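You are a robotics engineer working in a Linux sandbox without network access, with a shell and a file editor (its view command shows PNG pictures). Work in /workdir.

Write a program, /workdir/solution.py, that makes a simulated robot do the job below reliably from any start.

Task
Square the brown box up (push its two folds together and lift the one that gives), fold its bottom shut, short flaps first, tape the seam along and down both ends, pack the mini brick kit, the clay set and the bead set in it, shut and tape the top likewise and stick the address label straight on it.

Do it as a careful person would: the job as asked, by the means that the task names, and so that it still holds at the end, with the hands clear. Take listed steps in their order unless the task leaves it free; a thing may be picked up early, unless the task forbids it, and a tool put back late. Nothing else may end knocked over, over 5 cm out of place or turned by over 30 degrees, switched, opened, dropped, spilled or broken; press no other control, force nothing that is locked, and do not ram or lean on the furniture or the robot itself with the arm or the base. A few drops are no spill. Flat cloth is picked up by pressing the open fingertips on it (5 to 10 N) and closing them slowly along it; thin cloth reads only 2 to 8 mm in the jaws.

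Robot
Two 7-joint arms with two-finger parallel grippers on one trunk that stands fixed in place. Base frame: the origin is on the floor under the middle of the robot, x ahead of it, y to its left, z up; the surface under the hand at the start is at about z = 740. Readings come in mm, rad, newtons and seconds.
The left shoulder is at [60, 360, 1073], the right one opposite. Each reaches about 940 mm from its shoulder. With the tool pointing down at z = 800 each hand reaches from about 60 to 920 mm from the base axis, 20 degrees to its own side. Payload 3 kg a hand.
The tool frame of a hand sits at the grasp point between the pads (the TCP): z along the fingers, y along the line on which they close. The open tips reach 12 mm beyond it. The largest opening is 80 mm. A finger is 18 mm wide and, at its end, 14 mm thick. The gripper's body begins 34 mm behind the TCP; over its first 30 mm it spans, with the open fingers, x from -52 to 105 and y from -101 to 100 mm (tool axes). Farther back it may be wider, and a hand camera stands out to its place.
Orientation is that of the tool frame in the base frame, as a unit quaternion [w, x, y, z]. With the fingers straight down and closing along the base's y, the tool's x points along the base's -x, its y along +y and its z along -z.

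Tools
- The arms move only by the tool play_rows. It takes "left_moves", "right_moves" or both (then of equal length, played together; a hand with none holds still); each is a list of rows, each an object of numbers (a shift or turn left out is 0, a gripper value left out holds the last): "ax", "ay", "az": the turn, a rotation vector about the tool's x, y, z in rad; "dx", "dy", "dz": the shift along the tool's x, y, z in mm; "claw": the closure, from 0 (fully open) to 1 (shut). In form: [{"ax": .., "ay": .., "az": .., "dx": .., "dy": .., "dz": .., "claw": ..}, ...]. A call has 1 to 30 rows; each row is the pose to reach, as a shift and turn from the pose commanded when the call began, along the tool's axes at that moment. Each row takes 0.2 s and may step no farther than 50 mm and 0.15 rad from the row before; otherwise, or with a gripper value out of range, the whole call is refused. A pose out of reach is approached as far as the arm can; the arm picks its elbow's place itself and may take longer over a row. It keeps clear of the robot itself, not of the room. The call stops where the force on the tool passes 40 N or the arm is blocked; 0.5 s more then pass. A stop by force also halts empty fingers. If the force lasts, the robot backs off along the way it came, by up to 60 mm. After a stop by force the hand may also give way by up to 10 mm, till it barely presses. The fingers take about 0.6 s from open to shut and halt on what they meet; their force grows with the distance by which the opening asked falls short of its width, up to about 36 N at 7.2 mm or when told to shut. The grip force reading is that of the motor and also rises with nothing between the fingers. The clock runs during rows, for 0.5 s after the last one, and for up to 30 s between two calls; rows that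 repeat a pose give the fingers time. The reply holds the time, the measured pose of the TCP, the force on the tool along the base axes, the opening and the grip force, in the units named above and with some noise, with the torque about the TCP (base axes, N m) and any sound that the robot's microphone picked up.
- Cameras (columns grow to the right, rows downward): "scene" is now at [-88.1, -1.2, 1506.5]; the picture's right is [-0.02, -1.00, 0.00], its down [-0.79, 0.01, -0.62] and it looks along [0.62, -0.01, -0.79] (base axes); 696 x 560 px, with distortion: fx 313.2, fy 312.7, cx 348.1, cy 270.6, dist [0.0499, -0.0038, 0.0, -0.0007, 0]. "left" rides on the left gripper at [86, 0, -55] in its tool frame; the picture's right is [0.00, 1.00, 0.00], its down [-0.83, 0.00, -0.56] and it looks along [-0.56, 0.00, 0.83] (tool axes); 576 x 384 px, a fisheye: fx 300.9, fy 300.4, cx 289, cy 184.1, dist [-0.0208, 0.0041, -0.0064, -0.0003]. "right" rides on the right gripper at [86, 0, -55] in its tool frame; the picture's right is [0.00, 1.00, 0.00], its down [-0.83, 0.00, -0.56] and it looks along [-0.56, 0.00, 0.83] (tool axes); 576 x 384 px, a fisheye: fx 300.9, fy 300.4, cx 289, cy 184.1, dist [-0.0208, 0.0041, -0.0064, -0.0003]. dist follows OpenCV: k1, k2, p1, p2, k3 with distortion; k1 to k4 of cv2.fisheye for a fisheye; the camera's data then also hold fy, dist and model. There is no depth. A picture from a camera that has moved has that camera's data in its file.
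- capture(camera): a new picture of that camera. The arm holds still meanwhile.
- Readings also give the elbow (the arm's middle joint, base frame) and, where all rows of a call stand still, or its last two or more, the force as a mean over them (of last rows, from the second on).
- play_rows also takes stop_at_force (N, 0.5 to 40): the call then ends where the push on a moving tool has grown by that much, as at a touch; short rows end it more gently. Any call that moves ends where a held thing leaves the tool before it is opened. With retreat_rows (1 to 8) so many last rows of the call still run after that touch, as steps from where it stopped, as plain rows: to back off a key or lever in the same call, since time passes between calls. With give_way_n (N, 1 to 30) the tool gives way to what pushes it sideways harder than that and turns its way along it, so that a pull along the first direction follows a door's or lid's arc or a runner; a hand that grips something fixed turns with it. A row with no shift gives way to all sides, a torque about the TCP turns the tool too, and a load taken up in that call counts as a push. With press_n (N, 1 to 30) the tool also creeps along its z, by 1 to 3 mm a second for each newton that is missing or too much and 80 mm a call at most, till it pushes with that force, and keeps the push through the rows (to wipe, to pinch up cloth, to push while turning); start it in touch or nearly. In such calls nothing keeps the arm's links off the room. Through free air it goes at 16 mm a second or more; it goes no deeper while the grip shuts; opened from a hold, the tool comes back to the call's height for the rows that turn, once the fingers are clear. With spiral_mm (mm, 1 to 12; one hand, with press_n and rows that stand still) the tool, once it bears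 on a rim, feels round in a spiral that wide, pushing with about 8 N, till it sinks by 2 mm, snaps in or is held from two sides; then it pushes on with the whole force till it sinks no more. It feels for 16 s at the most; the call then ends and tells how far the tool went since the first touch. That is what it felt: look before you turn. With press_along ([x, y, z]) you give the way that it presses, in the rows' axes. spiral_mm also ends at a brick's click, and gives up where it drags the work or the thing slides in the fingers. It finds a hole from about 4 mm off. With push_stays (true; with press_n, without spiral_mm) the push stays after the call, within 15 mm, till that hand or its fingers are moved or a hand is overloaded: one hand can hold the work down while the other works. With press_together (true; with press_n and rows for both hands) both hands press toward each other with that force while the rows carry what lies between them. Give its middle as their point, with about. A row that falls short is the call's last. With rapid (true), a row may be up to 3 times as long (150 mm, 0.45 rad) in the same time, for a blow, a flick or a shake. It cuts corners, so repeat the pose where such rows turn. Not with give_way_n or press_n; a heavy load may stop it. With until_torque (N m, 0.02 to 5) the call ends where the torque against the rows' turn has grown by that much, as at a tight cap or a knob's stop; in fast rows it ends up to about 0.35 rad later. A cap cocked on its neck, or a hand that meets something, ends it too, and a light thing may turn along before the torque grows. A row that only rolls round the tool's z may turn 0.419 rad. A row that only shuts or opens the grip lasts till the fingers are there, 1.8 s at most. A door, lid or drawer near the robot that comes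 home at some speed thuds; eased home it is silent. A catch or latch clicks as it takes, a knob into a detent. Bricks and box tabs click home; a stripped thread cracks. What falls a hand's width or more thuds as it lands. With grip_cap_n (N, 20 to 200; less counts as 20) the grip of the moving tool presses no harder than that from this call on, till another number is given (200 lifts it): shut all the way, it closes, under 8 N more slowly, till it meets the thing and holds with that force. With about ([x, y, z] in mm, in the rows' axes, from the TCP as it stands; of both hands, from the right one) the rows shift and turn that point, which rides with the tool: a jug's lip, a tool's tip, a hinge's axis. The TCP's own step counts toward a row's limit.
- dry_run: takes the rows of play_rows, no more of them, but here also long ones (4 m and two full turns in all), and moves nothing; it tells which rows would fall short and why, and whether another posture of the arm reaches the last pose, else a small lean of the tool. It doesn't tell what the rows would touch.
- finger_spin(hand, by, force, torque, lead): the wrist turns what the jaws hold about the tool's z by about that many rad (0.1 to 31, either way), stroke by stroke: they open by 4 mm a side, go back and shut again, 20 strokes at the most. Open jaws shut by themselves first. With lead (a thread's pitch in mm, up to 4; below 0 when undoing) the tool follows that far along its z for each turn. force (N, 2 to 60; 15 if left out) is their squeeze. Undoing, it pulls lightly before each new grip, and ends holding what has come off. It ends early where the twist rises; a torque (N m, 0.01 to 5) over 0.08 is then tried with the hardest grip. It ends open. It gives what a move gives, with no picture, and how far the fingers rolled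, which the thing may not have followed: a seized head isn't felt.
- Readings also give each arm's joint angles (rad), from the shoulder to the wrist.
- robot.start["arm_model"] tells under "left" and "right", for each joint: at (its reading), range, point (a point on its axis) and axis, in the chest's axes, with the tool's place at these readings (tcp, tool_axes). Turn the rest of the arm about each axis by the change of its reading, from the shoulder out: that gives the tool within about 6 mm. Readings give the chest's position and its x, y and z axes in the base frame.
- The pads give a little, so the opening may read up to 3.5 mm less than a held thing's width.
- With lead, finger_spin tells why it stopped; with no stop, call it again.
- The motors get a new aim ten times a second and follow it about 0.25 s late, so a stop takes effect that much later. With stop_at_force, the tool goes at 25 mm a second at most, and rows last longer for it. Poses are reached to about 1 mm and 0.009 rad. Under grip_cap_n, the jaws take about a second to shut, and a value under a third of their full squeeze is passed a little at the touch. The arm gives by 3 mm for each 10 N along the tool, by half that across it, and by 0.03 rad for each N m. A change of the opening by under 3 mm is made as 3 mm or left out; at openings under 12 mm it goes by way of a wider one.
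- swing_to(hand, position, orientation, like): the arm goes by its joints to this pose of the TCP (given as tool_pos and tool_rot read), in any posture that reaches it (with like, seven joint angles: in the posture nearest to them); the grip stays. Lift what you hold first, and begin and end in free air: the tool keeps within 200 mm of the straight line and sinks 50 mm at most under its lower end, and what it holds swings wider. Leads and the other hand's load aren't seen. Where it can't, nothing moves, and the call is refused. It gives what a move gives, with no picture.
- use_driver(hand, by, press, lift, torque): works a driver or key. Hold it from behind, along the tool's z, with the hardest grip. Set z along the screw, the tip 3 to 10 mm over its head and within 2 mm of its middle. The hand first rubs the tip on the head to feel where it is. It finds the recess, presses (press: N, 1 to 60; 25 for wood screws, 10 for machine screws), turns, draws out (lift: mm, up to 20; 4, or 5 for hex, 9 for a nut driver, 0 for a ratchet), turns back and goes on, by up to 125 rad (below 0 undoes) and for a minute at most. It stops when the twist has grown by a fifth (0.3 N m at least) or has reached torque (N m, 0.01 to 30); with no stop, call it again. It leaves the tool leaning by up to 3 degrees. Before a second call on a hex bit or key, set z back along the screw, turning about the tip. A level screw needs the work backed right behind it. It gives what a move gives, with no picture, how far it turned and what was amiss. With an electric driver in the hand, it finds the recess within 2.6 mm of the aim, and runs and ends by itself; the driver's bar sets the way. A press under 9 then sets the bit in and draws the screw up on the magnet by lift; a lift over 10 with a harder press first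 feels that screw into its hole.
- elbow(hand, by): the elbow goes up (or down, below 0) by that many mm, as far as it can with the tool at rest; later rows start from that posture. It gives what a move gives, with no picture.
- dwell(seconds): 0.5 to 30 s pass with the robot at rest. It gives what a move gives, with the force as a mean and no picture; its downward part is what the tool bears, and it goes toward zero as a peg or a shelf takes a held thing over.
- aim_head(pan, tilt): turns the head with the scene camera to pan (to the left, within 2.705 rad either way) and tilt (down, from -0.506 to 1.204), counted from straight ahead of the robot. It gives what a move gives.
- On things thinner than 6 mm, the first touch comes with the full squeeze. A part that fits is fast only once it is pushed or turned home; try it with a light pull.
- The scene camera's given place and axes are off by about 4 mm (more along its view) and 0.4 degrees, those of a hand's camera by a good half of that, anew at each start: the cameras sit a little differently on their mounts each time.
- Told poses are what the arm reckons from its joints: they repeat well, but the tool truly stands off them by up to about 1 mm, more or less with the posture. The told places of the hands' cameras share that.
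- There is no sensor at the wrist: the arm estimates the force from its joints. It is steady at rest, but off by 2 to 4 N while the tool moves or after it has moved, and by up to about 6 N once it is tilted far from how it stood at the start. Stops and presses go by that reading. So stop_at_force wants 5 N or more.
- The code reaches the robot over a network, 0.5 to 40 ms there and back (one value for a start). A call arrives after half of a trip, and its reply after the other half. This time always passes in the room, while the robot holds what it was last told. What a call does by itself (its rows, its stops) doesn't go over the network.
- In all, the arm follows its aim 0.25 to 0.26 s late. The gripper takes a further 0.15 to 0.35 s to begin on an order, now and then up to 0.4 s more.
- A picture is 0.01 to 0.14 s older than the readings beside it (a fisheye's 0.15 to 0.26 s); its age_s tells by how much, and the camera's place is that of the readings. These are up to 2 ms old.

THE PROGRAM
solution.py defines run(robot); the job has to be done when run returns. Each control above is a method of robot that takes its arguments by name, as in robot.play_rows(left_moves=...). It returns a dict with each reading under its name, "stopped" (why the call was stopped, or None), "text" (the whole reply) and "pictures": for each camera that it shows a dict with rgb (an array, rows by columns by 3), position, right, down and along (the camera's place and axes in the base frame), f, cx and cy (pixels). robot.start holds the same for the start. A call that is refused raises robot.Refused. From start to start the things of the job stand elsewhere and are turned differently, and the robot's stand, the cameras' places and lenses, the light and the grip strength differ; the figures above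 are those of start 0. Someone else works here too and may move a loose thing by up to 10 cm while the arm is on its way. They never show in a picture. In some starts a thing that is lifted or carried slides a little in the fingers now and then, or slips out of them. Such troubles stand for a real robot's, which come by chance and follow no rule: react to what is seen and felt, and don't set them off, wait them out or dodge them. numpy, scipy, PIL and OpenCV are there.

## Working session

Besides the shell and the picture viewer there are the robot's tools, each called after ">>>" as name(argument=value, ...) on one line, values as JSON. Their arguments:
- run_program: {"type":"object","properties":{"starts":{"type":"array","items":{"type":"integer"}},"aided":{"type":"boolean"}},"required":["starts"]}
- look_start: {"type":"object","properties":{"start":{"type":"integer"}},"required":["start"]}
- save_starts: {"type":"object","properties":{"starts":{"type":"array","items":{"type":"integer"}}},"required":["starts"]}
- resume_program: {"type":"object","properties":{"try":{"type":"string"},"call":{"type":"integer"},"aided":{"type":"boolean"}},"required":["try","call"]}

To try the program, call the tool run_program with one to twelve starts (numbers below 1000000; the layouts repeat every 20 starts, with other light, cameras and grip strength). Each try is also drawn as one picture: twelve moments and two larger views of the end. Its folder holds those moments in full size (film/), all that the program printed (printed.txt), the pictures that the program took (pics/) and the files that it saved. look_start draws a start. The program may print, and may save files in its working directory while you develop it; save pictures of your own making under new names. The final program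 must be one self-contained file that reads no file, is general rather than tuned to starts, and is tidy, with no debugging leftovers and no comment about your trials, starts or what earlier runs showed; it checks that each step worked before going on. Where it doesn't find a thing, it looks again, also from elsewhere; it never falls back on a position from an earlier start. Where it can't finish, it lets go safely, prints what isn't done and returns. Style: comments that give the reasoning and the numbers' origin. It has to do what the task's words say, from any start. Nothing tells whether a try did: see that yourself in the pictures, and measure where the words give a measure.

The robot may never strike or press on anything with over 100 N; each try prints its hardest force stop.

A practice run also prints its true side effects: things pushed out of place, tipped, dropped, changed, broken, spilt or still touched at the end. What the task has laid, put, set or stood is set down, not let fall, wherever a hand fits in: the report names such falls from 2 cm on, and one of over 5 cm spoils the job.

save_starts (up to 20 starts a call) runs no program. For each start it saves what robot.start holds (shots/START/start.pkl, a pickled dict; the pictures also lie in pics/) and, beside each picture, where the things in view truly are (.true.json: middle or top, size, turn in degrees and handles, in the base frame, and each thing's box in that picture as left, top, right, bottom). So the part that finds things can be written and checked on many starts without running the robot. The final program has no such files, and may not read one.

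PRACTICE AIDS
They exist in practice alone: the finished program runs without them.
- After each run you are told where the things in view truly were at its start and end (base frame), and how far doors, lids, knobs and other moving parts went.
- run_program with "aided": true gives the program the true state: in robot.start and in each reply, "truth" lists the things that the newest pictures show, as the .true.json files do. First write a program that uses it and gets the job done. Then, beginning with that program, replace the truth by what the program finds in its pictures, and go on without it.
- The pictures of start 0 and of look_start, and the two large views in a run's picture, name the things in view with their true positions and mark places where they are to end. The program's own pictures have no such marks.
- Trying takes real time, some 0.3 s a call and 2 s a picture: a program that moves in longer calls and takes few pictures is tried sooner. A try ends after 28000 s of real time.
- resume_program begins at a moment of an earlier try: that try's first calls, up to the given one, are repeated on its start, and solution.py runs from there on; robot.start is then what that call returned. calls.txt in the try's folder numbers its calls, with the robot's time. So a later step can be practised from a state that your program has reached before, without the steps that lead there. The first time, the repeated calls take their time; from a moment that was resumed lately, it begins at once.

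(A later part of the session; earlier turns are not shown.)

```bash
cd /workdir; sed -n 401,800p src/8_job.py
```

```text
        rig.move({hand: path[:2]}, 20)
        rig.grip(hand, 1)
        rig.move({hand: path[2:]}, 10)
        rig.grip(hand, 0.5)
        rig.go({hand: shifted(path[-1], Z * 70)}, 25)
        self.box = self.box.moved(goal.place)
        self.see_box()

    # ------------------------------------------------------------------------------ the flaps
    def fold_short_flaps(self):
        """Folds both short flaps in as far as there is room under them, so that they stay down."""
        rig, empty = self.rig, self.box.tilt == 180
        if not empty:
            self.see_box()
        track = SHORT_TRACK + (DEEP_TRACK if empty else [(34, -16)])
        self.approach(lambda: both(short_flaps(self.box, track)), 0)
        poses = short_flaps(self.box, track)
        rig.move(both(poses[:2]), 25)
        rig.move(both(poses[2:]), 6)
        rig.call("dwell", seconds=1.5)
        rig.move(both(poses[:6:-1] + short_flaps(self.box, [(35, 0), (35, 60)])), 12)
        self.box.flaps[self.box.upper][:2] = 95 if empty else 67

    def hold_down(self, hand, pose, force, first=-3.0):
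        """Lowers a hand toward pose(0) till it presses with that force.  It has to get there, within 5 mm."""
        rig, depth = self.rig, first
        while depth < 12:
            rig.go({hand: pose(depth)})
            missing = force - (rig.force(hand)[2] - self.unloaded[hand])
            if missing < 1.5:
                break
            depth += np.clip(0.25 * missing, 1, 2.5)  # the arm gives by about 0.25 mm a newton
        if abs(rig.pose(hand)[0][2] - pose(0)[0][2]) > 5:
            raise Trouble("the flaps do not lie flat")
        return depth

    def unload(self, *hands):
        """Notes what the hands' force readings are in free air."""
        self.unloaded.update({hand: self.rig.force(hand)[2] for hand in hands})

    def press_far_flap(self):
        self.hold_down("right", lambda depth: far_flap(self.box, [(46, 14 - depth)])[0], 16, 6)

    def fold_long_flaps(self):
        rig = self.rig

        def left_first():
            """The left arm keeps its posture till the tape is on, so it chooses first."""
            rig.untangle(["right"])
            rig.enter(shutting(self.box, self.gun.place), 0, hands=["left"])
            return ["left"]

        self.see_box()
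        self.approach(lambda: long_flaps(self.box), {"left": 0, "right": 0.7}, left_first)
        left, right = long_flaps(self.box).values()
        if self.box.splayed:
            count = len(SCOOP_TRACK) + 1
            rig.go({"left": left[1]}, 8)
            rig.move({"right": right[:3]}, 30)
            self.unload("right")
            rig.move({"right": right[3:count]}, 8)
            self.press_far_flap()
            rig.move({"left": left[count:count + 3]}, 25)
            self.unload("left")
            self.take_over(left[count + 3:])
        else:
            count = len(LONG_TRACK)
            rig.move({"left": left[:2], "right": right[:2]}, 25)
            self.unload(*HANDS)
            rig.move({"left": left[2:count], "right": right[2:count]}, 6)
            self.press_far_flap()
            self.take_over(left[count:])

    def take_over(self, way):
        """The left hand brings the near flap down and takes the far one over from the right hand."""
        rig, box = self.rig, self.box
        rig.move({"left": way}, 8)
        depth = self.hold_down("left", lambda depth: near_flap(box, 90, depth), 15)
        rig.go({"right": shifted(rig.aim["right"], Z * 45 + box.v * 25)}, 12)
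        self.hold_down("left", lambda depth: near_flap(box, 90, depth), 19, depth)
        box.flaps[box.upper] = 90
        # The box may have crept meanwhile, and tape takes only within about 15 mm of the seam.
        rig.enter({"right": [shifted(vantage(box.place, "right"), (70, 110, 30))]}, 0.2)
        seen, match = box.refit(rig.look("scene", "right"), spread=6.0, loose=0.5)
        if match > 0.5:
            self.box = seen

    # ------------------------------------------------------------------------------ taping
    def gun_seated(self):
        """The handle reads 22 mm in the jaws, and more when it has turned or slid in them."""
        return abs(self.rig.opening("right") - 22) < 1.2

    def take_gun(self, paths, staying=()):
        """Grips the gun by its handle, in a posture from which the right arm can follow paths()."""
        rig = self.rig
        for _ in range(5):
            rig.enter(paths(), 0.2, [hand for hand in HANDS if hand not in staying], staying)
            rig.go({"right": grasp_at(self.gun.place, (GUN_GRIP + Z * 110, lean(X)))})
            before = self.gun.place
            if not self.gun.find(rig.look("right")):
                rig.rise(["right"])
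                self.gun.find(rig.look("right", "scene"))
                continue
            if apart(self.gun.place, before) > 18:
                continue
            # The fingers come down behind the roll and go up to it; 4 mm too far only shifts the gun.
            pose, ahead = grasp_at(self.gun.place, GUN_GRASP), heading(self.gun.place[2])
            try:
                rig.go({"right": shifted(pose, Z * 45 - ahead * 14)})
                rig.move({"right": [shifted(pose, -ahead * 14)]}, stop_at_force=12)
                rig.grip("right", 0.6)
                rig.go({"right": shifted(pose, ahead * 4)}, 4)
                rig.grip("right", 1)
            except Stopped:
                rig.grip("right", 0.2)
                continue
            if self.gun_seated():
                self.gun_home = self.gun.place if self.gun_home is None else self.gun_home
                self.held["right"] = (gun_way(self.box, self.gun_home) + gun_over(self.box))[::-1]
                rig.move({"right": gun_way(self.box, self.gun.place)[1:]}, 25)
                return
            rig.grip("right", 0.2)
        raise Trouble("the tape gun could not be picked up")

    def fetch_gun(self):
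        self.take_gun(lambda: taping(self.box, self.gun.place), ["left"])

    def roller(self, along, up, facing, pitch, depth):
        """The gun's roller on the point (along, up) of a face, the hand aimed `depth` mm past it.

        `facing` is the way the face looks: 0 toward +u, 90 up, 180 toward -u.
        """
        normal = self.box.u * cosd(facing) + Z * sind(facing)
        return {"right": shifted(gun_pose(self.box, along, up, pitch), normal * (ROLLER_RADIUS - depth))}

    def gun_load(self):
        """Force and torque on the gun hand, each in units of its reading's scatter (1.3 N, 0.12 N m), and its opening."""
        return np.r_[self.rig.force("right") / 1.3, self.rig.torque("right") / 0.12, self.rig.opening("right")]

    def roller_push(self, facing):
        """The push on the roller that best explains the change in force and torque.

        A weak grip is prised open by 4 N across the gun and then pushes no harder, so opening counts as push too.
        """
        normal, change = self.box.u * cosd(facing) + Z * sind(facing), self.gun_load() - self.rest
        lever = self.rig.aim["right"][1] @ GUN_GRASP[1].T @ (GUN_ROLLER - GUN_GRIP) / 1000
        per_newton = np.r_[normal / 1.3, np.cross(lever, normal) / 0.12]
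        return change[:6] @ per_newton / (per_newton @ per_newton) + 2.5 * max(change[6] - 0.1, 0)

    def roll(self, stations, facing, start, force=7):
        """Feels for a face from the depth `start` on, then rolls through stations (along, up, pitch) with 7 N.

        The hand gives by 0.25 mm a newton, and by 1.1 mm more when the push is across the 190 mm long gun.
        """
        rig, depth = self.rig, start

        def give(pitch):
            return 0.25 + 1.1 * cosd(pitch + facing - 80) ** 2

        along, up, pitch = stations[0]
        for _ in range(14):
            rig.go(self.roller(along, up, facing, pitch, depth), 9)
            if self.roller_push(facing) > 5:
                break
            depth += max(1.2, 2 * give(pitch))
        else:
            raise Trouble("the tape gun did not meet the box")
        touch = depth - give(pitch) * self.roller_push(facing)
        for along, up, pitch in stations:
            depth = touch + force * give(pitch)
            rig.go(self.roller(along, up, facing, pitch, depth), 9)
            touch += np.clip((force - self.roller_push(facing)) * give(pitch) * 0.5, -2, 1.2)
        return touch

    def start_tape(self):
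        """Lays the tape up the first end and far enough along the seam to hold the flaps."""
        rig = self.rig
        over = gun_over(self.box)
        down = [self.roller(-HALF_LONG, -LEG, 0, FIRST_PITCH, depth)["right"] for depth in (-30, -10)]
        for way, pace in ((over[:1], 35), (over[1:], 35), (down, 25)):
            rig.move({"right": way}, pace)
            if not self.gun_seated():
                raise Trouble("the tape gun has slipped in the fingers")
        self.rest, rig.sounds = self.gun_load(), ""
        touch = self.roll([(-HALF_LONG, up, FIRST_PITCH) for up in np.linspace(-LEG, -4, 5)], 0, -6)
        if "rip" not in rig.sounds:  # tape rips off the roll only where it takes
            rig.go(self.roller(-HALF_LONG, -4, 0, FIRST_PITCH, -30), 15)
            raise Trouble("the tape did not take on the box's end")
        # Pressed round the corner, the roller would catch on the ends of the long flaps.
        rig.move(both([self.roller(-HALF_LONG, -3, 0, FIRST_PITCH, touch)]
                      + [self.roller(touch - HALF_LONG, 0, facing, FIRST_PITCH - facing / 5, -1)
                         for facing in (10, 35, 62, 90)]), 6)
        self.touch = self.roll([(along, 0, 68) for along in (-117, -110, -103, -96)], 90, -0.5, 10)

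    def make_way(self):
        """The tape holds the flaps now, so the left hand moves off the seam and only keeps the box in place."""
        rig, box = self.rig, self.box
        rig.move({"left": [shifted(rig.aim["left"], Z * 16), beside_seam(box, 18), beside_seam(box, 8)]}, 12)
        self.unload("left")
        self.hold_down("left", lambda depth: beside_seam(box, -depth), 16)

    def finish_tape(self):
        rig = self.rig
        rig.sounds = ""
        touch = self.roll([(along, 0, np.interp(along, (-96, 118), (68, 40))) for along in np.linspace(-96, 118, 13)],
                          90, self.touch + 2, 9)
        self.seam_taped = rig.sounds.count("rip") >= 8  # of the 10 or 11 that the seam's length makes
        rig.move(both([self.roller(HALF_LONG, -touch, facing, np.interp(facing, (90, 180), (40, LAST_PITCH)), -depth)
                       for facing, depth in ((90, 0), (115, 1), (145, 3), (180, 4))]
                      + [self.roller(HALF_LONG, -10, 180, LAST_PITCH, -4)]), 6)
        self.rest = self.gun_load()
        for force in (7, 11):  # tape rips off the roll every 20 mm, but only where it takes
            touch = self.roll([(HALF_LONG, up, LAST_PITCH) for up in (-10, -20)], 180, -2, force)
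            rig.sounds = ""
            self.touch = self.roll([(HALF_LONG, up, LAST_PITCH) for up in np.linspace(-20, -LEG, 4)], 180, touch + 1, force)
            if "rip" in rig.sounds:
                break

    def cut_tape(self):
        """Tips the gun till its blade is heard to cut."""
        rig, box = self.rig, self.box
        for pitch in (16, 24, *range(30, 66, 5)):
            rig.go(self.roller(HALF_LONG, -LEG, 180, pitch, self.touch + 3))
            if "snap" in rig.sounds or self.roller_push(180) > 15:
                break
        rig.go(self.roller(HALF_LONG, -LEG, 180, pitch, -40), 12)
        rig.go({"right": raised(gun_way(box, self.gun_home)[-1], box.top[2])}, 25)
        rig.go({"left": beside_seam(box, 60)}, 15)
        if not (self.seam_taped and "rip" in rig.sounds and "snap" in rig.sounds):
            raise Trouble("the tape was not laid all the way and cut")

    def return_gun(self):
        """Puts the gun back where it was taken from, also when it has fallen on the way."""
        if self.gun_home is None:
            return
        if "right" not in self.held and apart(self.gun.place, self.gun_home) > 25:
            self.take_gun(lambda: alone("right", gun_way(self.box, self.gun.place) + gun_way(self.box, self.gun_home)[::-1]))
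        if "right" in self.held:
            self.check_grip("right", self.gun)
            self.put_back("right", 42)
        self.gun.place = self.gun_home
        self.gun_home = None

    # ------------------------------------------------------------------------------ the label
    def peel_label(self):
        """Takes the label off its feeder.  Gives the hand that holds it and the way round that hand is."""
        rig = self.rig
        self.see_box()
        for _ in range(5):
            hand, side = max(itertools.product(HANDS, (1, -1)), key=lambda grip: (grip[0] == "left") * 0.01 + min(
                self.plan.ease(alone(grip[0], peeling(self.label.place, grip[1]))), 0.1))
            way = peeling(self.label.place, side)
            rig.enter(alone(hand, way), 0.6)
            rig.go({hand: way[0]})
            if not self.still_there(self.label, hand):
                continue
            way = peeling(self.label.place, side)
            rig.move({hand: way[:4]}, 12)
            rig.grip(hand, 1)
            rig.move({hand: way[4:7]}, 8)
            rig.move({hand: way[7:]}, 25)
            if self.label.gone(rig.look(hand)):
                return hand, side
            rig.grip(hand, 0.6)
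        raise Trouble("the label could not be taken off its feeder")

    def stick_label(self):
        rig = self.rig
        hand, side = self.peel_label()
        way = laying(self.box, hand, side)
        rig.enter(alone(hand, way))
        rig.move({hand: way[:2]}, 30)
        rig.move({hand: way[2:8]}, 6)
        rig.call("dwell", seconds=1)
        rig.grip(hand, 0.9)
        rig.move({hand: way[8:]}, 5)

    def press_label(self):
        """Dabs the label on all over with 10 N.  A stroke would drag the box along."""
        rig, box = self.rig, self.box

        def way(hand, end):
            return alone(hand, [on_label(box, end, along, height) for along, height in ((0, 25), (-45, 0), (45, 0))])

        hand, end = max(itertools.product(HANDS, (1, -1)), key=lambda grip: self.plan.ease(way(*grip)))
        rig.enter(way(hand, end), 0.5)
        rig.move({hand: [on_label(box, end, 0, height) for height in (25, 6)]}, 25)
        self.unload(hand)
        depth = self.hold_down(hand, lambda depth: on_label(box, end, 0, -depth), 10)
        for claw, stops in ((0.5, (-24, -46, 24, 46)), (0.95, (38, 0, -38))):
            rig.go({hand: shifted(rig.aim[hand], Z * 10)}, 10)
            rig.grip(hand, claw)
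            for along in stops:
                rig.move({hand: [raised(rig.aim[hand], box.top[2] + 20)]
                          + [on_label(box, end, along, height) for height in (8, 4, 2, 0, -depth / 2, -depth, -depth)]}, 12)
        rig.go({hand: shifted(rig.aim[hand], Z * 40)}, 20)

    def check_label(self):
        self.see_box()
        box = self.box
        stuck = Thing("address label", "white", [self.label.shape[0] + Z * (2 * HALF_HIGH - FEEDER_HEIGHT)])
        stuck.place = goal = vec(*label_middle(box)[:2], box.place[2])
        if not stuck.find(self.rig.look("scene", *HANDS)) or norm((stuck.place - goal)[:2]) > 25:
            raise Trouble("the label is not seen in its place on the box")
        if abs(wrap(stuck.place[2] - goal[2], 180)) > 5:
            raise Trouble("the label is not straight")

    # ------------------------------------------------------------------------------ the whole
    def stages(self):
        """What has to be done, and the steps that do it.  A stage that fails is begun again."""
        tape = [self.fold_long_flaps, self.fetch_gun, self.start_tape, self.make_way, self.finish_tape, self.cut_tape]
        return [("find the things", [self.survey]),
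                ("square the box up", [self.reach_folds, self.open_up, self.set_creases]),
                ("turn its bottom up", [self.turn_bottom_up]),
                ("fold the bottom's short flaps", [self.fold_short_flaps]),
                ("shut and tape the bottom", tape), ("put the tape gun back", [self.return_gun]),
                ("lay the box down", [self.lay_down]), ("stand it up", [self.stand_up]),
                ("draw it near", [self.bring_near]), ("open its top wide", [self.splay]),
                *[(f"pack the {name}", [self.pack_set]) for name in SETS],
                ("fold the top's short flaps", [self.fold_short_flaps]),
                ("shut and tape the top", tape), ("put the tape gun back", [self.return_gun]),
                ("stick the label on", [self.stick_label]),
                ("press the label on", [self.press_label, self.check_label])]

    def clear_hands(self):
        """Puts back what a hand holds, while the other keeps still; then lifts the hands off the work and opens them."""
        rig = self.rig
        for hand in sorted(HANDS, key=lambda hand: hand not in self.held):
            with contextlib.suppress(Trouble, rig.robot.Refused):
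                rig.go({hand: shifted(rig.pose(hand), Z * 30)}, 10)
            for release in (self.put_back, self.put_back, self.put_here):
                with contextlib.suppress(Trouble, rig.robot.Refused):
                    if hand in self.held and rig.opening(hand) > 8:
                        release(hand, 14)
            with contextlib.suppress(Trouble, rig.robot.Refused):
                rig.rise([hand])
                self.let_go(hand, 80)

    def look_again(self):
        """After a failure nothing is taken to be where it was."""
        self.search([self.gun] + [self.flat] * (self.box is None))
        before = self.box
        if before:
            self.see_box(loose=25)
        self.return_gun()
        self.search(self.sets)
        if before and before.tilt == 180 and apart(before.place, self.box.place) > 30:
            self.carry(self.plan.to_bottom_work(self.box))

    def work(self):
        stages = self.stages()
        for done, (what, steps) in enumerate(stages):
            for attempt in range(3):
                try:
                    if attempt:
                        self.look_again()
                    for step in steps:
                        step()
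                    break
                except (Trouble, self.rig.robot.Refused) as trouble:
                    print(f"Could not {what}: {trouble}.")
                    self.clear_hands()
            else:
                print("Not done: " + "; ".join(what for what, _ in stages[done:]) + ".")
                return
        print("The box is packed, taped and labelled.")


def run(robot):
    Job(robot).work()
```

```bash
cd /workdir; cat dev/lg.sh; cat dev/harness.py; W=220 dev/lg.sh 058_start74 0 3 | cut -c1-260 | tail -70
```

```text
#!/bin/bash
# lg.sh run fromstep [tostep]
awk -v a="== $2 " -v b="== ${3:-999} " 'index($0,a)==1{p=1} index($0,b)==1{p=0} p' /workdir/runs/$1/log.txt | grep -v -E "capture|^  File|^    |Traceback|cpu" | sed 's/STOP.*/STOP/; s/  */ /g; s/\[ /[/g' | cut -c1-${W:-170}


# ================================================================================== DEV HARNESS
import pickle, base64, time, traceback, sys, builtins
np.set_printoptions(suppress=True, precision=1, linewidth=220)
LOG = open('log.txt', 'w')
def log(*a):
    LOG.write(' '.join(str(x) for x in a).replace('np.float64', '') + '\n'); LOG.flush()
class Proxy:
    def __init__(s, robot, n, T):
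        s.r = robot; s.n = n; s.T = T; s.Refused = robot.Refused; s.start = dict(robot.start); s.note(s.start); s.clock = s.start.get('clock', 0); s.last = s.start
    def note(s, r):
        for t in r.get('truth') or []: s.T[t['name']] = t
    def __getattr__(s, name):
        f = getattr(s.r, name)
        def g(**k):
            fr = sys._getframe(1); where = []
            while fr:
                if fr.f_code.co_name not in ('call', 'g', '<lambda>', 'run', '<module>', 'move', 'go') and fr.f_locals.get('self').__class__.__name__ in ('Job', 'Rig'): where.append(fr.f_code.co_name)
                fr = fr.f_back
            try: r = f(**k)
            except s.r.Refused as e:
                log('   REFUSED', name, e); raise
            s.n += 1
            for t in r.get('truth') or []:
                old = s.T.get(t['name'])
                if old and t['name'] in ('red tape gun', 'mini brick kit', 'clay set', 'bead set', 'label feeder', 'brown box'):
                    d = norm(np.subtract(t['centre'], old['centre'])); rr = r if 'left_tool_pos' in r else s.last
                    near = min(norm(np.subtract(rr[h + '_tool_pos'], old['centre'])) for h in HANDS)
                    if d > 15 and max(rr[h + '_finger_force'] for h in HANDS) < 4 and (t['name'] != 'brown box' or max(norm(rr[h + '_ft_force']) for h in HANDS) < 6 and where[:1] not in (['carry'], ['open_up'], ['set_creases'])):
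                        log(f"   MOVED {t['name']} {old['centre']} -> {t['centre']} yaw {old['yaw']}->{t['yaw']} tilt {t.get('tilt')} hand at {near:.0f}")
            s.note(r)
            if name == 'play_rows' and 'left_joint angles' in s.last: record('rows', k, {h: (s.last[h + '_joint angles'], r[h + '_joint angles'], s.rig.aim[h]) for h in HANDS}, r['stopped'] or 'out of reach' in r['text'])
            if name == 'dry_run':
                log(f'  #{s.n} dry', *k, r['text'][:330] if 'short' in r['text'] else 'ok'); return r
            if name == 'capture': log(f'  #{s.n} capture', k['camera']); return r
            s.clock = r['clock']; s.last = r
            o = f"  #{s.n} {r['clock']:.0f}s {where[0] if where else ''}{'' if name == 'play_rows' else ' ' + name}"
            for h in HANDS:
                if h + '_moves' in k or k.get('hand') == h or norm(r[h + '_ft_force']) > 6:
                    o += f" {h[0].upper()}{np.round(r[h + '_tool_pos']).astype(int)} F{np.round(r[h + '_ft_force']).astype(int)} w{r[h + '_grip_width']:.1f}"
                    if norm(r[h + '_wrist_torque']) > .45: o += f" T{np.array(r[h + '_wrist_torque'])}"
            for t in r.get('truth') or []:
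                for h in HANDS:
                    if t['name'] in ('red tape gun', 'mini brick kit', 'clay set', 'bead set', 'address label') and r[h + '_finger_force'] > 4:
                        w, x, y, z = r[h + '_tool_rot']; d = (np.array(t['centre']) - r[h + '_tool_pos']) @ Rotation.from_quat([x, y, z, w]).as_matrix()
                        if norm(d) < 90: o += f" {t['name'][-3:]}@{np.round(d).astype(int)} y{t['yaw']:.0f} t{t.get('tilt', 0):.0f} g{r[h + '_finger_force']:.0f}"
            (cl, rl), (cr, rr) = (s.arms[h].balls(np.array([r[h + '_joint angles']])) for h in HANDS); d = cdist(cl[0], cr[0]) - rl[:, None] - rr
            bad = r['stopped'] or 'out of reach' in r['text']
            if d.min() < 40 or bad: o += f" gap{d.min():.0f}{tuple(int(x) for x in np.unravel_index(d.argmin(), d.shape))}"
            if bad or name == 'swing_to': o += ''.join(f" q{h[0]}{np.array(r[h + '_joint angles'])}" for h in HANDS if bad or h == k['hand'])
            if r['stopped']: o += ' STOP ' + str(r['stopped'])
            for line in r['text'].splitlines():
                if line.startswith('heard') or 'out of reach' in line: o += ' | ' + line[:420]
            log(o + ' ' + s.brief())
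            return r
        return g
    def brief(s):
        if 'brown box left wall' not in s.T: return ''
        T = s.T; o = f"box{np.round(T['brown box']['centre']).astype(int)} y{T['brown box']['yaw']:.0f} w{T['brown box left wall']['now']:.0f} "
        for end in ('bottom', 'top'):
            o += end[0] + ','.join(f"{T[k]['now']:.0f}" if k in T else '?' for k in (f'brown box {w} {end} flap' for w in ('left', 'right', 'back', 'front'))) + ' '
        o = o.replace('  ', ' ')
        if o == getattr(s, 'said', None): return ''
        s.said = o; return o
    def box_place(s):
        T = s.T
        if not all(f'brown box {w} wall' in T for w in ('back',)): return None
        a, b = np.array(T['brown box']['centre']), np.array(T['brown box back wall']['centre'])
        return np.r_[(a + b) / 2, T['brown box']['yaw'], T['brown box']['tilt']]
TRUE_NAMES = {'brown box': 'brown box', 'brick kit': 'mini brick kit', 'tape gun': 'red tape gun', 'leaflet': 'box leaflet'}
def true_place(k, g):
    c = vec(*g['centre'][:2], g['yaw'])
    if k == 'brown box': c[:2] += 85 * heading(c[2])[:2]; c[2] += 180
    if k == 'box leaflet': c[2] += 90; c[:2] -= 92 * heading(c[2])[:2]
    if k == 'address label': c[2] += 270
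    return c
RECORD = open('record.pkl', 'wb')
def record(*a): pickle.dump(a, RECORD); RECORD.flush()
def instrument(P):
    v0 = View.__init__
    def init(self, pic, balls, cast=None, shift=0.0):
        v0(self, pic, balls, cast, shift); self.n = P.n; record('view', P.n, {k: v for k, v in pic.items() if k != 'rgb'}, balls, cast, shift)
    View.__init__ = init
    f0 = Thing.find
    def find(self, views):
        record('find', self.name, self.place, [v.n for v in views], dict(P.T))
        t = time.process_time(); ok = f0(self, views); k = TRUE_NAMES.get(self.name, self.name); o = f'  find {self.name}: {self.place if ok else "NO"} ({time.process_time() - t:.1f}s)'
        if ok and k in P.T:
            e = self.place - true_place(k, P.T[k]); e[2] = wrap(e[2], 180); o += f' err {e}'
        log(o); return ok
    Thing.find = find
    r0 = Box.refit
    def refit(self, views, *a, **k):
        record('refit', freeze(self), [v.n for v in views], a, k, dict(P.T))
        box, match = r0(self, views, *a, **k)
        log(f'  refit {self.place} -> {box.place} skew {box.skew:.1f} flaps {box.flaps.round()} match {match:.2f} true {P.box_place()}'); return box, match
    Box.refit = refit
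def run(robot):
    state = pickle.loads(base64.b64decode(RESUME)) if RESUME else None
    P = Proxy(robot, state['n'] if state else 0, state['T'] if state else {})
    if state:
        P.start.update({k: v for k, v in state['last'].items() if k not in P.start}); P.start['arm_model'] = state['arm_model']
    job = Job(P); P.rig = job.rig; P.arms = job.rig.arms; instrument(P)
    if state:
        job.__dict__.update(thaw(state['job'])); job.rig.aim, job.rig.casts, job.rig.first = state['aim'], state['casts'], state['first']; job.rig.shifts = state.get('shifts', {})
    first = state['k'] if state else 0; marks = {}; stages0 = job.stages; skip = [first]
    class Halt(BaseException): pass
    def mark(k):
        marks.setdefault(k, pickle.dumps(dict(k=k, n=P.n, T=P.T, job=freeze({a: b for a, b in job.__dict__.items() if a not in ('rig', 'stages', 'clear_hands')}), aim=job.rig.aim, casts=job.rig.casts, shifts=job.rig.shifts, first=job.rig.first,
                                     arm_model=P.start['arm_model'], last={a: b for a, b in P.last.items() if a not in ('pictures', 'truth')})))
        pickle.dump(marks, open('marks.pkl', 'wb'))
    def wrapped(k, step):
        def f():
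            if k < skip[0]: return
            skip[0] = 0; t = time.process_time(); mark(k)
            if k >= STOP: raise Halt
            log(f'== {k} {step.__name__} (call {P.n}, {P.clock:.0f}s)')
            try: step()
            except Exception as e:
                log(traceback.format_exc()); builtins.print(f'[{k} {step.__name__} call {P.n}]', end=' ')
                if not RETRY: builtins.print(repr(e)); raise Halt
                raise
            log(f'   cpu {time.process_time() - t:.1f}')
        return f
    count = itertools.count()
    job.stages = lambda: [(what, [wrapped(next(count), step) for step in steps]) for what, steps in stages0()]
    try: job.work(); mark(next(count))
    except Halt: pass
    except Exception: log(traceback.format_exc()); builtins.print(traceback.format_exc()[-400:])
    if 'after' in globals(): after(job, P)
    log(f'== end (call {P.n}, {P.clock:.0f}s)')
def freeze(o):
    if isinstance(o, dict): return {k: freeze(v) for k, v in o.items()}
    if isinstance(o, list): return [freeze(v) for v in o]
    if type(o).__name__ in ('Thing', 'Label', 'Leaflet', 'Box', 'FlatBox'): return {'__class__': type(o).__name__, **o.__dict__}
    return o
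def thaw(o):
    if isinstance(o, list): return [thaw(v) for v in o]
    if isinstance(o, dict) and '__class__' in o:
        if o['__class__'] == 'Box': return Box(o['place'], o['tilt'], o['flaps'], o['skew'])
        n = o['name']
        t = FlatBox() if n == 'brown box' else Label() if o['__class__'] == 'Label' else Leaflet() if o['__class__'] == 'Leaflet' else set_of(n) if n in SETS else Thing(n, o['colour'], o['shape'], o['body'])
        t.place = o['place']; return t
    if isinstance(o, dict): return {k: thaw(v) for k, v in o.items()}
    return o
== 0 survey (call 0, 0s)
 #1 1s survey aim_head box[549 -15 742] y-64 w2 b0,?,0,0 t0,?,0,0 
 #2 3s rise L[428 312 1130] F[0 -1 -1] w79.9 R[480 -68 1130] F[-1 0 0] w79.9 
 #3 6s enter L[490 122 1131] F[0 0 0] w79.9 R[500 -439 1130] F[-2 0 1] w79.9 
 #4 dry left_moves right_moves ok
 find brown box: [586.8 -89. 116.1] (0.1s) err [0.6 2.4 0.1]
 find brown box: [582.8 -94.8 116.6] (0.0s) err [-3.5 -3.4 0.6]
 find brown box: [586.9 -88.7 116.1] (0.0s) err [0.6 2.7 0.1]
 #8 8s enter L[490 120 1131] F[-1 1 0] w79.9 R[500 -440 1130] F[-1 0 0] w79.9 
 #9 dry left_moves right_moves ok
 find brown box: [586.5 -88.7 116.1] (0.1s) err [0.2 2.7 0.1]
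 find brick kit: [417.5 356.3 19. ] (0.0s) err [-0.5 0.3 -0. ]
 find clay set: [453.8 196.8 22.2] (0.0s) err [-0.2 1.8 0.2]
 find bead set: [729.2 140.2 175.2] (0.1s) err [0.2 3.2 -0.8]
 find tape gun: [594.6 -436.8 20.3] (0.0s) err [0.6 3.2 1.3]
 find address label: [689.9 250.4 182.6] (0.0s) err [-2.1 -0.6 -0.4]
 find leaflet: [809. -163. 7.6] (0.0s)
== 1 reach_folds (call 12, 8s)
 #13 13s enter R[684 -288 1130] F[1 0 0] w47.9 
 #14 16s swing swing_to L[488 112 1130] F[0 1 1] w79.9 ql[-0.9 -0.8 1.1 2.2 0.8 1.4 -1.2] 
 #15 17s enter L[488 112 1130] F[0 1 1] w47.9 R[684 -288 1130] F[-1 0 0] w47.9 
 #16 dry left_moves right_moves ok
 #17 19s reach_folds L[488 112 854] F[0 0 0] w47.9 R[684 -288 856] F[0 2 0] w47.9 
 find brown box: [588.3 -90.9 115.8] (0.2s) err [2. 0.5 -0.2]
== 2 open_up (call 20, 19s)
 MOVED clay set [454.0, 195.0, 760.0] -> [455.0, 275.0, 760.0] yaw -158.0->-155.0 tilt 0 hand at 90
 #21 21s open_up L[490 112 760] F[-1 0 1] w47.9 R[686 -292 762] F[2 1 0] w47.9 box[549 -15 742] y-64 w2 b0,-0,0,0 t0,-0,0,0 
 #22 22s feel L[490 112 756] F[-1 0 0] w47.9 
 #23 22s feel L[491 112 755] F[-1 0 0] w47.9 
 #24 23s feel L[491 112 754] F[-1 0 0] w47.9 
 #25 24s feel L[490 111 753] F[1 -1 4] w47.9 
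 #26 25s feel L[490 111 753] F[-4 -2 8] w47.9 
 #27 26s open_up L[491 110 754] F[-1 0 0] w47.9 R[685 -291 756] F[0 0 1] w47.9 
 #28 26s feel L[494 105 754] F[-1 0 -1] w47.9 R[682 -285 757] F[0 1 -1] w47.9 
 #29 27s feel L[495 103 754] F[-2 1 1] w47.9 R[681 -283 757] F[0 0 0] w47.9 box[550 -16 742] y-64 w2 b0,-0,0,0 t0,-0,0,0 
 #30 28s feel L[495 103 754] F[-3 3 0] w47.9 R[681 -283 757] F[1 -4 0] w48.2 
 #31 28s feel L[495 103 754] F[-4 5 0] w47.9 R[681 -283 757] F[3 -6 -1] w48.2 
 #32 29s feel L[496 102 754] F[-5 10 0] w47.9 R[681 -284 757] F[4 -9 -2] w48.2 
 #33 30s open_up L[496 101 754] F[-6 10 3] w47.9 R[681 -284 771] F[2 -8 -2] w48.2 box[550 -17 746] y-64 w2 b0,-0,0,0 t0,-0,0,0 
 #34 31s open_up L[498 100 754] F[-11 22 4] w47.9 R[680 -285 772] F[8 -17 0] w48.2 box[551 -18 742] y-64 w7 b0,-0,0,0 t0,-0,0,0 
 #35 33s open_up L[501 91 757] F[-4 8 -1] w47.9 R[681 -284 815] F[3 -7 0] w48.2 box[555 -28 743] y-64 w23 b0,-0,0,0 t0,-0,0,0 
 #36 39s open_up L[551 -13 755] F[-3 4 -1] w48.2 T[-0.5 -0.1 0.1] R[667 -253 915] F[3 -6 2] w47.9 box[618 -159 768] y-64 w92 b0,-0,0,0 t0,-0,0,0 
```

View /workdir/runs/058_start74/film.png

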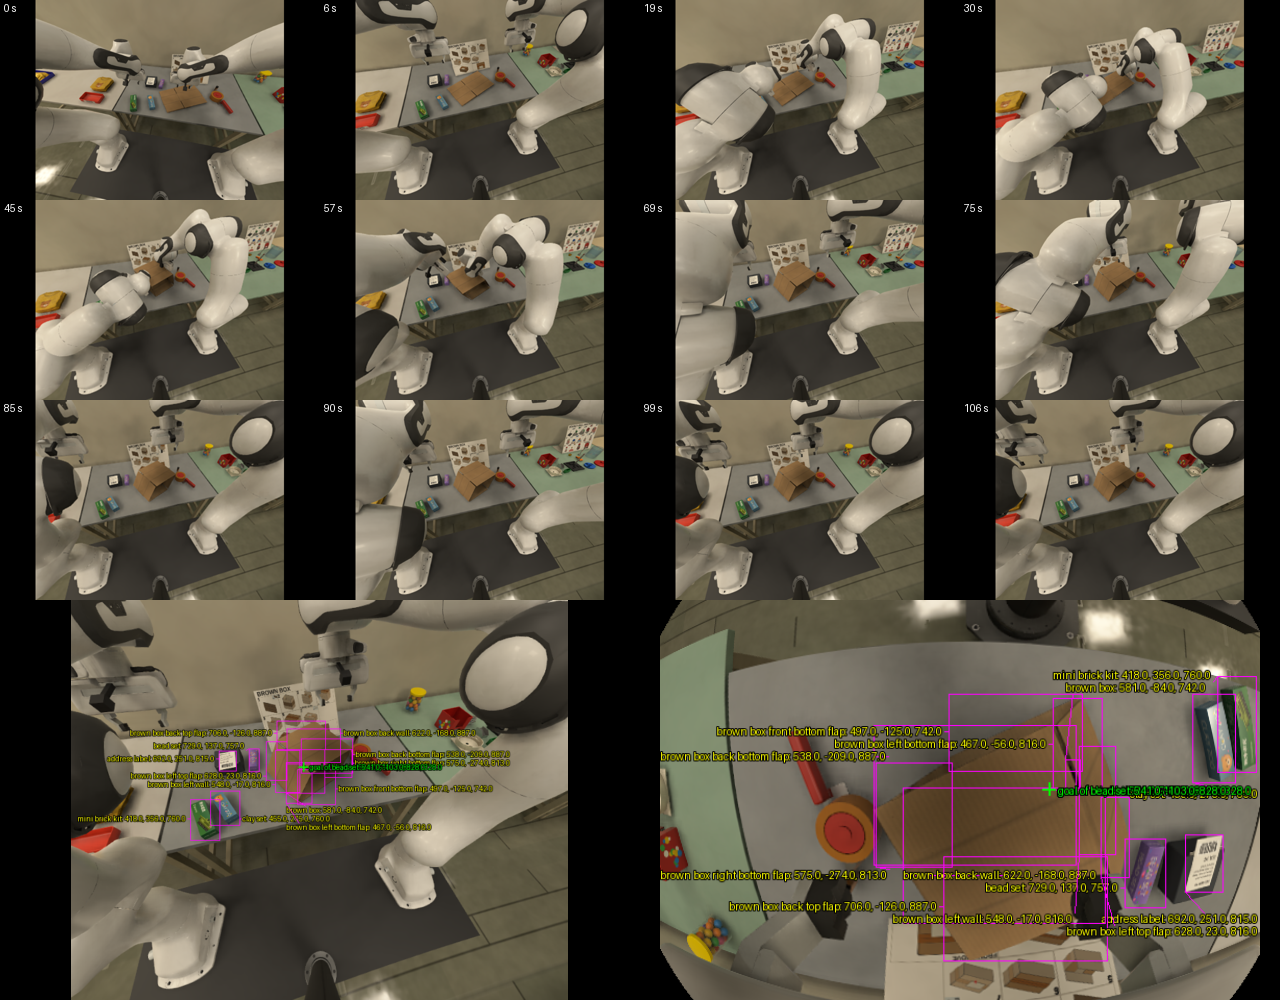

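```bash
cd /workdir; W=230 dev/lg.sh 058_start74 3 | head -24; echo; W=230 dev/lg.sh 058_start69 2 4 | tail -26;  echo; for r in runs/05[78]_start*; do echo -n "$r "; awk '/^== 3 /{print prev; exit} /open_up/{prev=$0}' $r/log.txt | sed 's/  */ /g' | cut -c1-200; done
```

```text
== 3 set_creases (call 36, 39s)
 #37 41s set_creases R[668 -256 888] F[2 -3 2] w47.9 box[619 -161 755] y-64 w100 b0,-0,0,0 t0,-0,0,0 
 #38 41s feel R[667 -256 884] F[2 -3 0] w47.9 box[619 -161 752] y-64 w101 b0,-0,0,0 t0,-0,0,0 
 #39 42s feel R[667 -256 882] F[1 -3 2] w47.9 box[619 -162 751] y-64 w102 b0,-0,0,0 t0,-0,0,0 
 #40 43s feel R[667 -256 880] F[2 -2 2] w47.9 box[619 -159 744] y-64 w103 b0,-0,0,0 t0,-0,0,0 
 #41 44s feel R[668 -255 878] F[3 -2 2] w47.9 T[-0.3 0.1 0.3] box[619 -160 744] y-64 w103 b0,-0,0,0 t0,-0,0,0 
 #42 44s feel R[668 -255 875] F[1 -1 2] w47.9 
 #43 45s feel R[667 -255 874] F[0 -3 3] w47.9 box[619 -161 745] y-64 w104 b0,-0,0,0 t0,-0,0,0 
 #44 46s feel R[667 -256 871] F[-2 -4 4] w47.9 box[620 -162 745] y-64 w105 b0,-0,0,0 t0,-0,0,0 
 #45 46s feel R[668 -255 870] F[1 -4 3] w47.9 
 #46 47s feel R[667 -255 868] F[1 -3 3] w47.9 box[620 -162 745] y-64 w106 b0,-0,0,0 t0,-0,0,0 
 #47 48s feel R[668 -255 867] F[1 -2 4] w47.9 box[620 -163 745] y-64 w106 b0,-0,0,0 t0,-0,0,0 
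 #48 48s feel R[668 -254 867] F[0 -3 8] w47.9 
 #49 49s feel R[668 -255 866] F[-1 -3 10] w47.9 
 #50 52s set_creases L[503 85 1026] F[0 0 -1] w47.9 R[667 -253 865] F[1 1 9] w47.9 box[620 -163 742] y-64 w106 b0,-0,0,0 t0,-0,0,0 
 #51 56s set_creases R[630 -165 888] F[1 2 0] w47.9 gap98(16, 20) ql[-0.8 -0.5 1.3 2.4 1.2 0.8 -1.4] qr[0.7 0.4 -0.3 2. -0.6 0.7 -1.1] STOP
<run_path>.Stopped: stopped in row 18 (right hand): the force on the tool passed its limit at 41 N (the readings are from after the stop); the commanded pose is now the measured one

 #52 57s clear_hands L[503 86 1056] F[0 -1 -2] w47.9 box[597 -115 742] y-64 w117 b0,-0,0,0 t0,-0,0,0 
 #53 58s rise L[503 85 1131] F[0 -1 -1] w47.9 box[597 -114 742] y-64 w117 b0,-0,0,0 t0,-0,0,0 
 #54 59s grip L[503 85 1131] F[0 -1 -1] w79.9 
 MOVED brown box [597.0, -114.0, 742.0] -> [581.0, -85.0, 742.0] yaw -64.0->-64.0 tilt 0 hand at 188
 #55 61s clear_hands R[629 -169 919] F[0 2 -3] w47.9 box[581 -85 742] y-64 w101 b0,-0,0,0 t0,-0,0,0 
 #56 62s rise R[629 -167 1131] F[0 0 0] w47.9 box[581 -84 742] y-64 w56 b0,-0,0,0 t0,-0,0,0 

 #77 82s feel L[482 63 755] F[1 8 1] w47.7 R[434 -361 757] F[-3 -10 2] w48.2 box[466 -65 742] y-96 w2 b0,0,0,0 t0,-0,0,0 
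 #78 83s open_up L[482 63 754] F[2 7 -1] w47.7 R[434 -361 771] F[-2 -9 0] w48.2 box[466 -66 746] y-96 w2 b0,0,0,0 t0,-0,0,0 
 #79 84s open_up L[482 63 755] F[2 21 2] w47.7 R[435 -360 770] F[-4 -23 2] w48.2 box[466 -65 742] y-96 w6 b0,0,0,0 t0,-0,0,0 
 #80 86s open_up L[480 52 757] F[1 6 -2] w47.7 R[435 -362 815] F[-1 -7 -1] w48.2 box[464 -77 743] y-96 w23 b0,0,0,0 t0,-0,0,0 
 #81 92s open_up L[467 -62 755] F[2 4 -4] w47.7 T[-0.5 0.4 -0.2] R[439 -328 915] F[-2 -5 1] w48.0 box[448 -222 766] y-96 w90 b0,0,0,0 t0,-0,0,0 
== 3 set_creases (call 81, 92s)
 #82 93s set_creases R[438 -331 888] F[-1 -5 1] w48.0 box[448 -223 751] y-96 w97 b0,0,0,0 t0,-0,0,0 
 #83 94s feel L[467 -62 755] F[2 4 -4] w47.7 T[-0.5 0.3 -0.2] R[438 -331 884] F[-2 -5 1] w48.0 box[448 -224 749] y-96 w99 b0,0,0,0 t0,-0,0,0 
 #84 95s feel L[467 -62 755] F[2 4 -4] w47.7 T[-0.5 0.3 -0.2] R[438 -332 881] F[-1 -4 1] w48.0 box[448 -223 748] y-96 w99 b0,0,0,0 t0,-0,0,0 
 #85 95s feel R[438 -331 879] F[-1 -4 1] w48.0 box[448 -225 747] y-96 w101 b0,0,0,0 t0,-0,0,0 
 #86 96s feel R[438 -331 878] F[-2 -3 2] w48.0 box[448 -223 742] y-96 w101 b0,0,0,0 t0,-0,0,0 
 #87 97s feel R[438 -331 876] F[-2 -3 1] w48.0 box[448 -224 742] y-96 w102 b0,0,0,0 t0,-0,0,0 
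 #88 98s feel R[438 -331 873] F[-1 -3 2] w48.0 
 #89 98s feel R[438 -331 872] F[-1 -3 3] w48.0 
 #90 99s feel L[467 -62 755] F[3 4 -4] w47.7 T[-0.5 0.3 -0.2] R[438 -331 870] F[-1 -4 4] w48.0 
 #91 100s feel L[468 -62 755] F[3 4 -4] w47.7 T[-0.5 0.3 -0.2] R[438 -331 868] F[-1 -4 4] w48.0 box[448 -225 742] y-96 w103 b0,0,0,0 t0,-0,0,0 
 #92 100s feel L[468 -62 755] F[3 4 -4] w47.7 T[-0.5 0.3 -0.2] R[438 -331 868] F[0 -4 9] w48.0 
 #93 103s set_creases L[479 46 1025] F[1 0 -3] w47.7 T[-0.2 0.4 -0.2] box[448 -225 742] y-96 w104 b0,0,0,0 t0,-0,0,0 
 #94 107s set_creases R[449 -231 867] F[1 0 1] w48.0 box[450 -210 742] y-96 w135 b0,0,0,0 t0,-0,0,0 
 #95 113s set_creases dwell 
 #96 117s set_creases R[438 -330 880] F[0 2 1] w48.0 box[450 -210 742] y-96 w96 b0,0,0,0 t0,-0,0,0 
 #97 119s set_creases R[434 -360 1009] F[-1 1 0] w48.0 box[450 -210 742] y-96 w91 b0,0,0,0 t0,-0,0,0 
 #98 120s rise L[479 45 1130] F[2 0 -1] w47.7 T[-0. 0.3 -0.4] R[434 -360 1131] F[-1 2 -2] w48.0 
 #99 124s enter L[507 42 1130] F[0 -1 0] w79.9 R[507 -438 1130] F[-1 1 0] w80.1 
 #100 dry left_moves right_moves ok
 refit [452.4 -197.8 83.7] -> [449.2 -208.7 83.5] skew -0.8 flaps [3. 2. 1. -0. 2. 2. 1. 1.] match 0.91 true [450. -208.5 828.5 -96. 0. ]

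runs/057_start46  #62 75s open_up L[ 420 -153 755] F[ 0 5 -4] w48.0 R[ 420 -421 915] F[ 0 -4 2] w47.6 box[ 420 -314 768] y-90 w92 b0,-0,0,0 t0,-0,0,0 
runs/057_start51  #34 34s open_up L[397 -50 755] F[ 1 4 -1] w48.1 R[ 429 -316 914] F[ 0 -6 2] w48.1 box[ 415 -209 766] y-83 w90 b0,-0,0,0 t0,-0,0,0 
runs/057_start54  #35 37s open_up L[548 -14 755] F[-2 4 0] w48.0 R[ 666 -254 915] F[ 3 -5 0] w48.0 box[ 621 -159 767] y-64 w91 b0,-0,-0,0 t0,-0,0,0 
runs/057_start60  #36 37s open_up L[ 468 -157 756] F[ 0 1 -3] w48.0 R[ 473 -422 914] F[ 0 -4 1] w48.0 box[ 473 -317 745] y-90 w101 b0,-0,0,0 t0,-0,0,0 
runs/057_start61  #34 36s open_up L[ 470 -103 755] F[ 0 7 -5] w48.0 T[-0.5 -0.1 0. ] R[ 471 -371 914] F[-1 -5 2] w48.0 box[ 472 -265 768] y-90 w93 b0,-0,0,0 t0,-0,0,0 
runs/057_start62  #81 86s open_up L[446 -50 755] F[-1 4 -1] w48.0 R[ 552 -296 915] F[ 4 -6 2] w48.0 box[ 509 -198 762] y-67 w91 b0,-0,0,0 t0,-0,0,0 
runs/057_start63  #45 51s open_up L[482 -54 755] F[-2 3 -2] w48.0 R[ 492 -322 914] F[ 0 -6 2] w48.0 box[ 490 -215 767] y-88 w92 b0,-0,0,0 t0,-0,0,0 
runs/057_start64  #35 36s open_up L[ 493 -159 755] F[-1 6 -3] w48.0 T[-0.5 -0.1 -0.2] R[ 505 -425 915] F[ 1 -6 3] w48.0 box[ 500 -323 764] y-87 w94 b0,-0,0,0 t0,-0,0,0 
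runs/057_start65  #56 54s open_up L[ 574 -180 755] F[-1 5 -3] w48.1 R[ 618 -443 915] F[ 2 -6 0] w48.1 box[ 601 -339 763] y-81 w94 b0,-0,0,0 t0,-0,0,0 
runs/057_start66  #61 72s open_up L[ 419 -152 755] F[-1 4 -3] w48.0 R[ 421 -420 915] F[ 1 -5 2] w47.6 box[ 423 -314 766] y-89 w91 b0,-0,0,0 t0,-0,0,0 
runs/057_start67  #35 35s open_up L[ 472 -152 755] F[0 4 0] w48.0 R[ 472 -420 915] F[-1 -8 0] w48.0 box[ 471 -314 767] y-90 w92 b0,-0,0,0 t0,-0,0,0 
runs/057_start68  #81 86s open_up L[ 428 -138 755] F[-2 1 -1] w47.5 R[ 556 -372 914] F[ 1 -5 1] w48.2 box[ 508 -277 744] y-62 w100 b0,0,0,0 t0,-0,0,0 
runs/058_start60  #35 35s open_up L[ 468 -155 755] F[ 0 4 -2] w48.0 R[ 473 -422 914] F[-1 -6 0] w48.0 box[ 474 -316 766] y-89 w93 b0,-0,0,0 t0,-0,0,0 
runs/058_start69  #81 92s open_up L[467 -62 755] F[ 2 4 -4] w47.7 T[-0.5 0.4 -0.2] R[ 439 -328 915] F[-2 -5 1] w48.0 box[ 448 -222 766] y-96 w90 b0,0,0,0 t0,-0,0,0 
runs/058_start70  #36 38s open_up L[ 498 -139 755] F[-1 4 -2] w47.9 T[-0.5 -0.1 -0.3] R[ 567 -397 914] F[ 4 -8 0] w47.9 box[ 542 -294 766] y-75 w91 b0,-0,0,0 t0,-0,0,0 
runs/058_start71  #35 38s open_up L[397 -55 755] F[-1 4 -1] w47.9 R[ 430 -321 914] F[ 1 -7 -2] w48.1 box[ 417 -216 763] y-83 w93 b0,-0,0,0 t0,-0,0,0 
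runs/058_start72  #36 36s open_up L[ 455 -197 755] F[-1 3 -2] w48.0 R[ 408 -457 914] F[-1 -3 0] w48.0 box[ 426 -357 743] y-100 w101 b0,-0,0,0 t0,-0,0,0 
runs/058_start73  #35 38s open_up L[468 -52 755] F[-1 8 -3] w48.1 T[-0.6 -0.1 0. ] R[ 470 -319 914] F[ 0 -7 1] w48.1 box[ 473 -213 767] y-89 w92 b0,-0,0,0 t0,-0,0,0 
runs/058_start74  #36 39s open_up L[551 -13 755] F[-3 4 -1] w48.2 T[-0.5 -0.1 0.1] R[ 667 -253 915] F[ 3 -6 2] w47.9 box[ 618 -159 768] y-64 w92 b0,-0,0,0 t0,-0,0,0 
runs/058_start75  #44 48s open_up L[420 -52 755] F[ 0 4 -3] w47.9 R[ 420 -321 914] F[ 0 -5 1] w47.9 box[ 420 -211 767] y-90 w91 b0,-0,0,0 t0,-0,0,0 
runs/058_start76  #56 55s open_up L[455 -56 756] F[ 0 3 -2] w48.0 R[ 428 -318 914] F[ 0 -2 1] w48.0 box[ 435 -214 746] y-95 w101 b0,-0,0,0 t0,-0,0,0 
runs/058_start77  #57 55s open_up L[ 508 -119 756] F[ 1 6 -4] w48.0 R[ 445 -378 915] F[-2 -7 2] w48.0 box[ 474 -279 763] y-104 w94 b0,0,0,0 t0,-0,0,0 
runs/058_start78  #57 55s open_up L[ 343 -240 755] F[-2 3 -3] w48.0 R[ 433 -491 915] F[ 1 -5 1] w48.0 box[ 400 -392 763] y-71 w92 b0,0,0,0 t0,-0,0,0 
runs/058_start79  #36 39s open_up L[ 531 -123 755] F[2 4 0] w48.1 R[ 436 -371 914] F[-2 -5 1] w48.1 box[ 473 -275 769] y-111 w94 b0,-0,0,0 t0,-0,0,0 
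```

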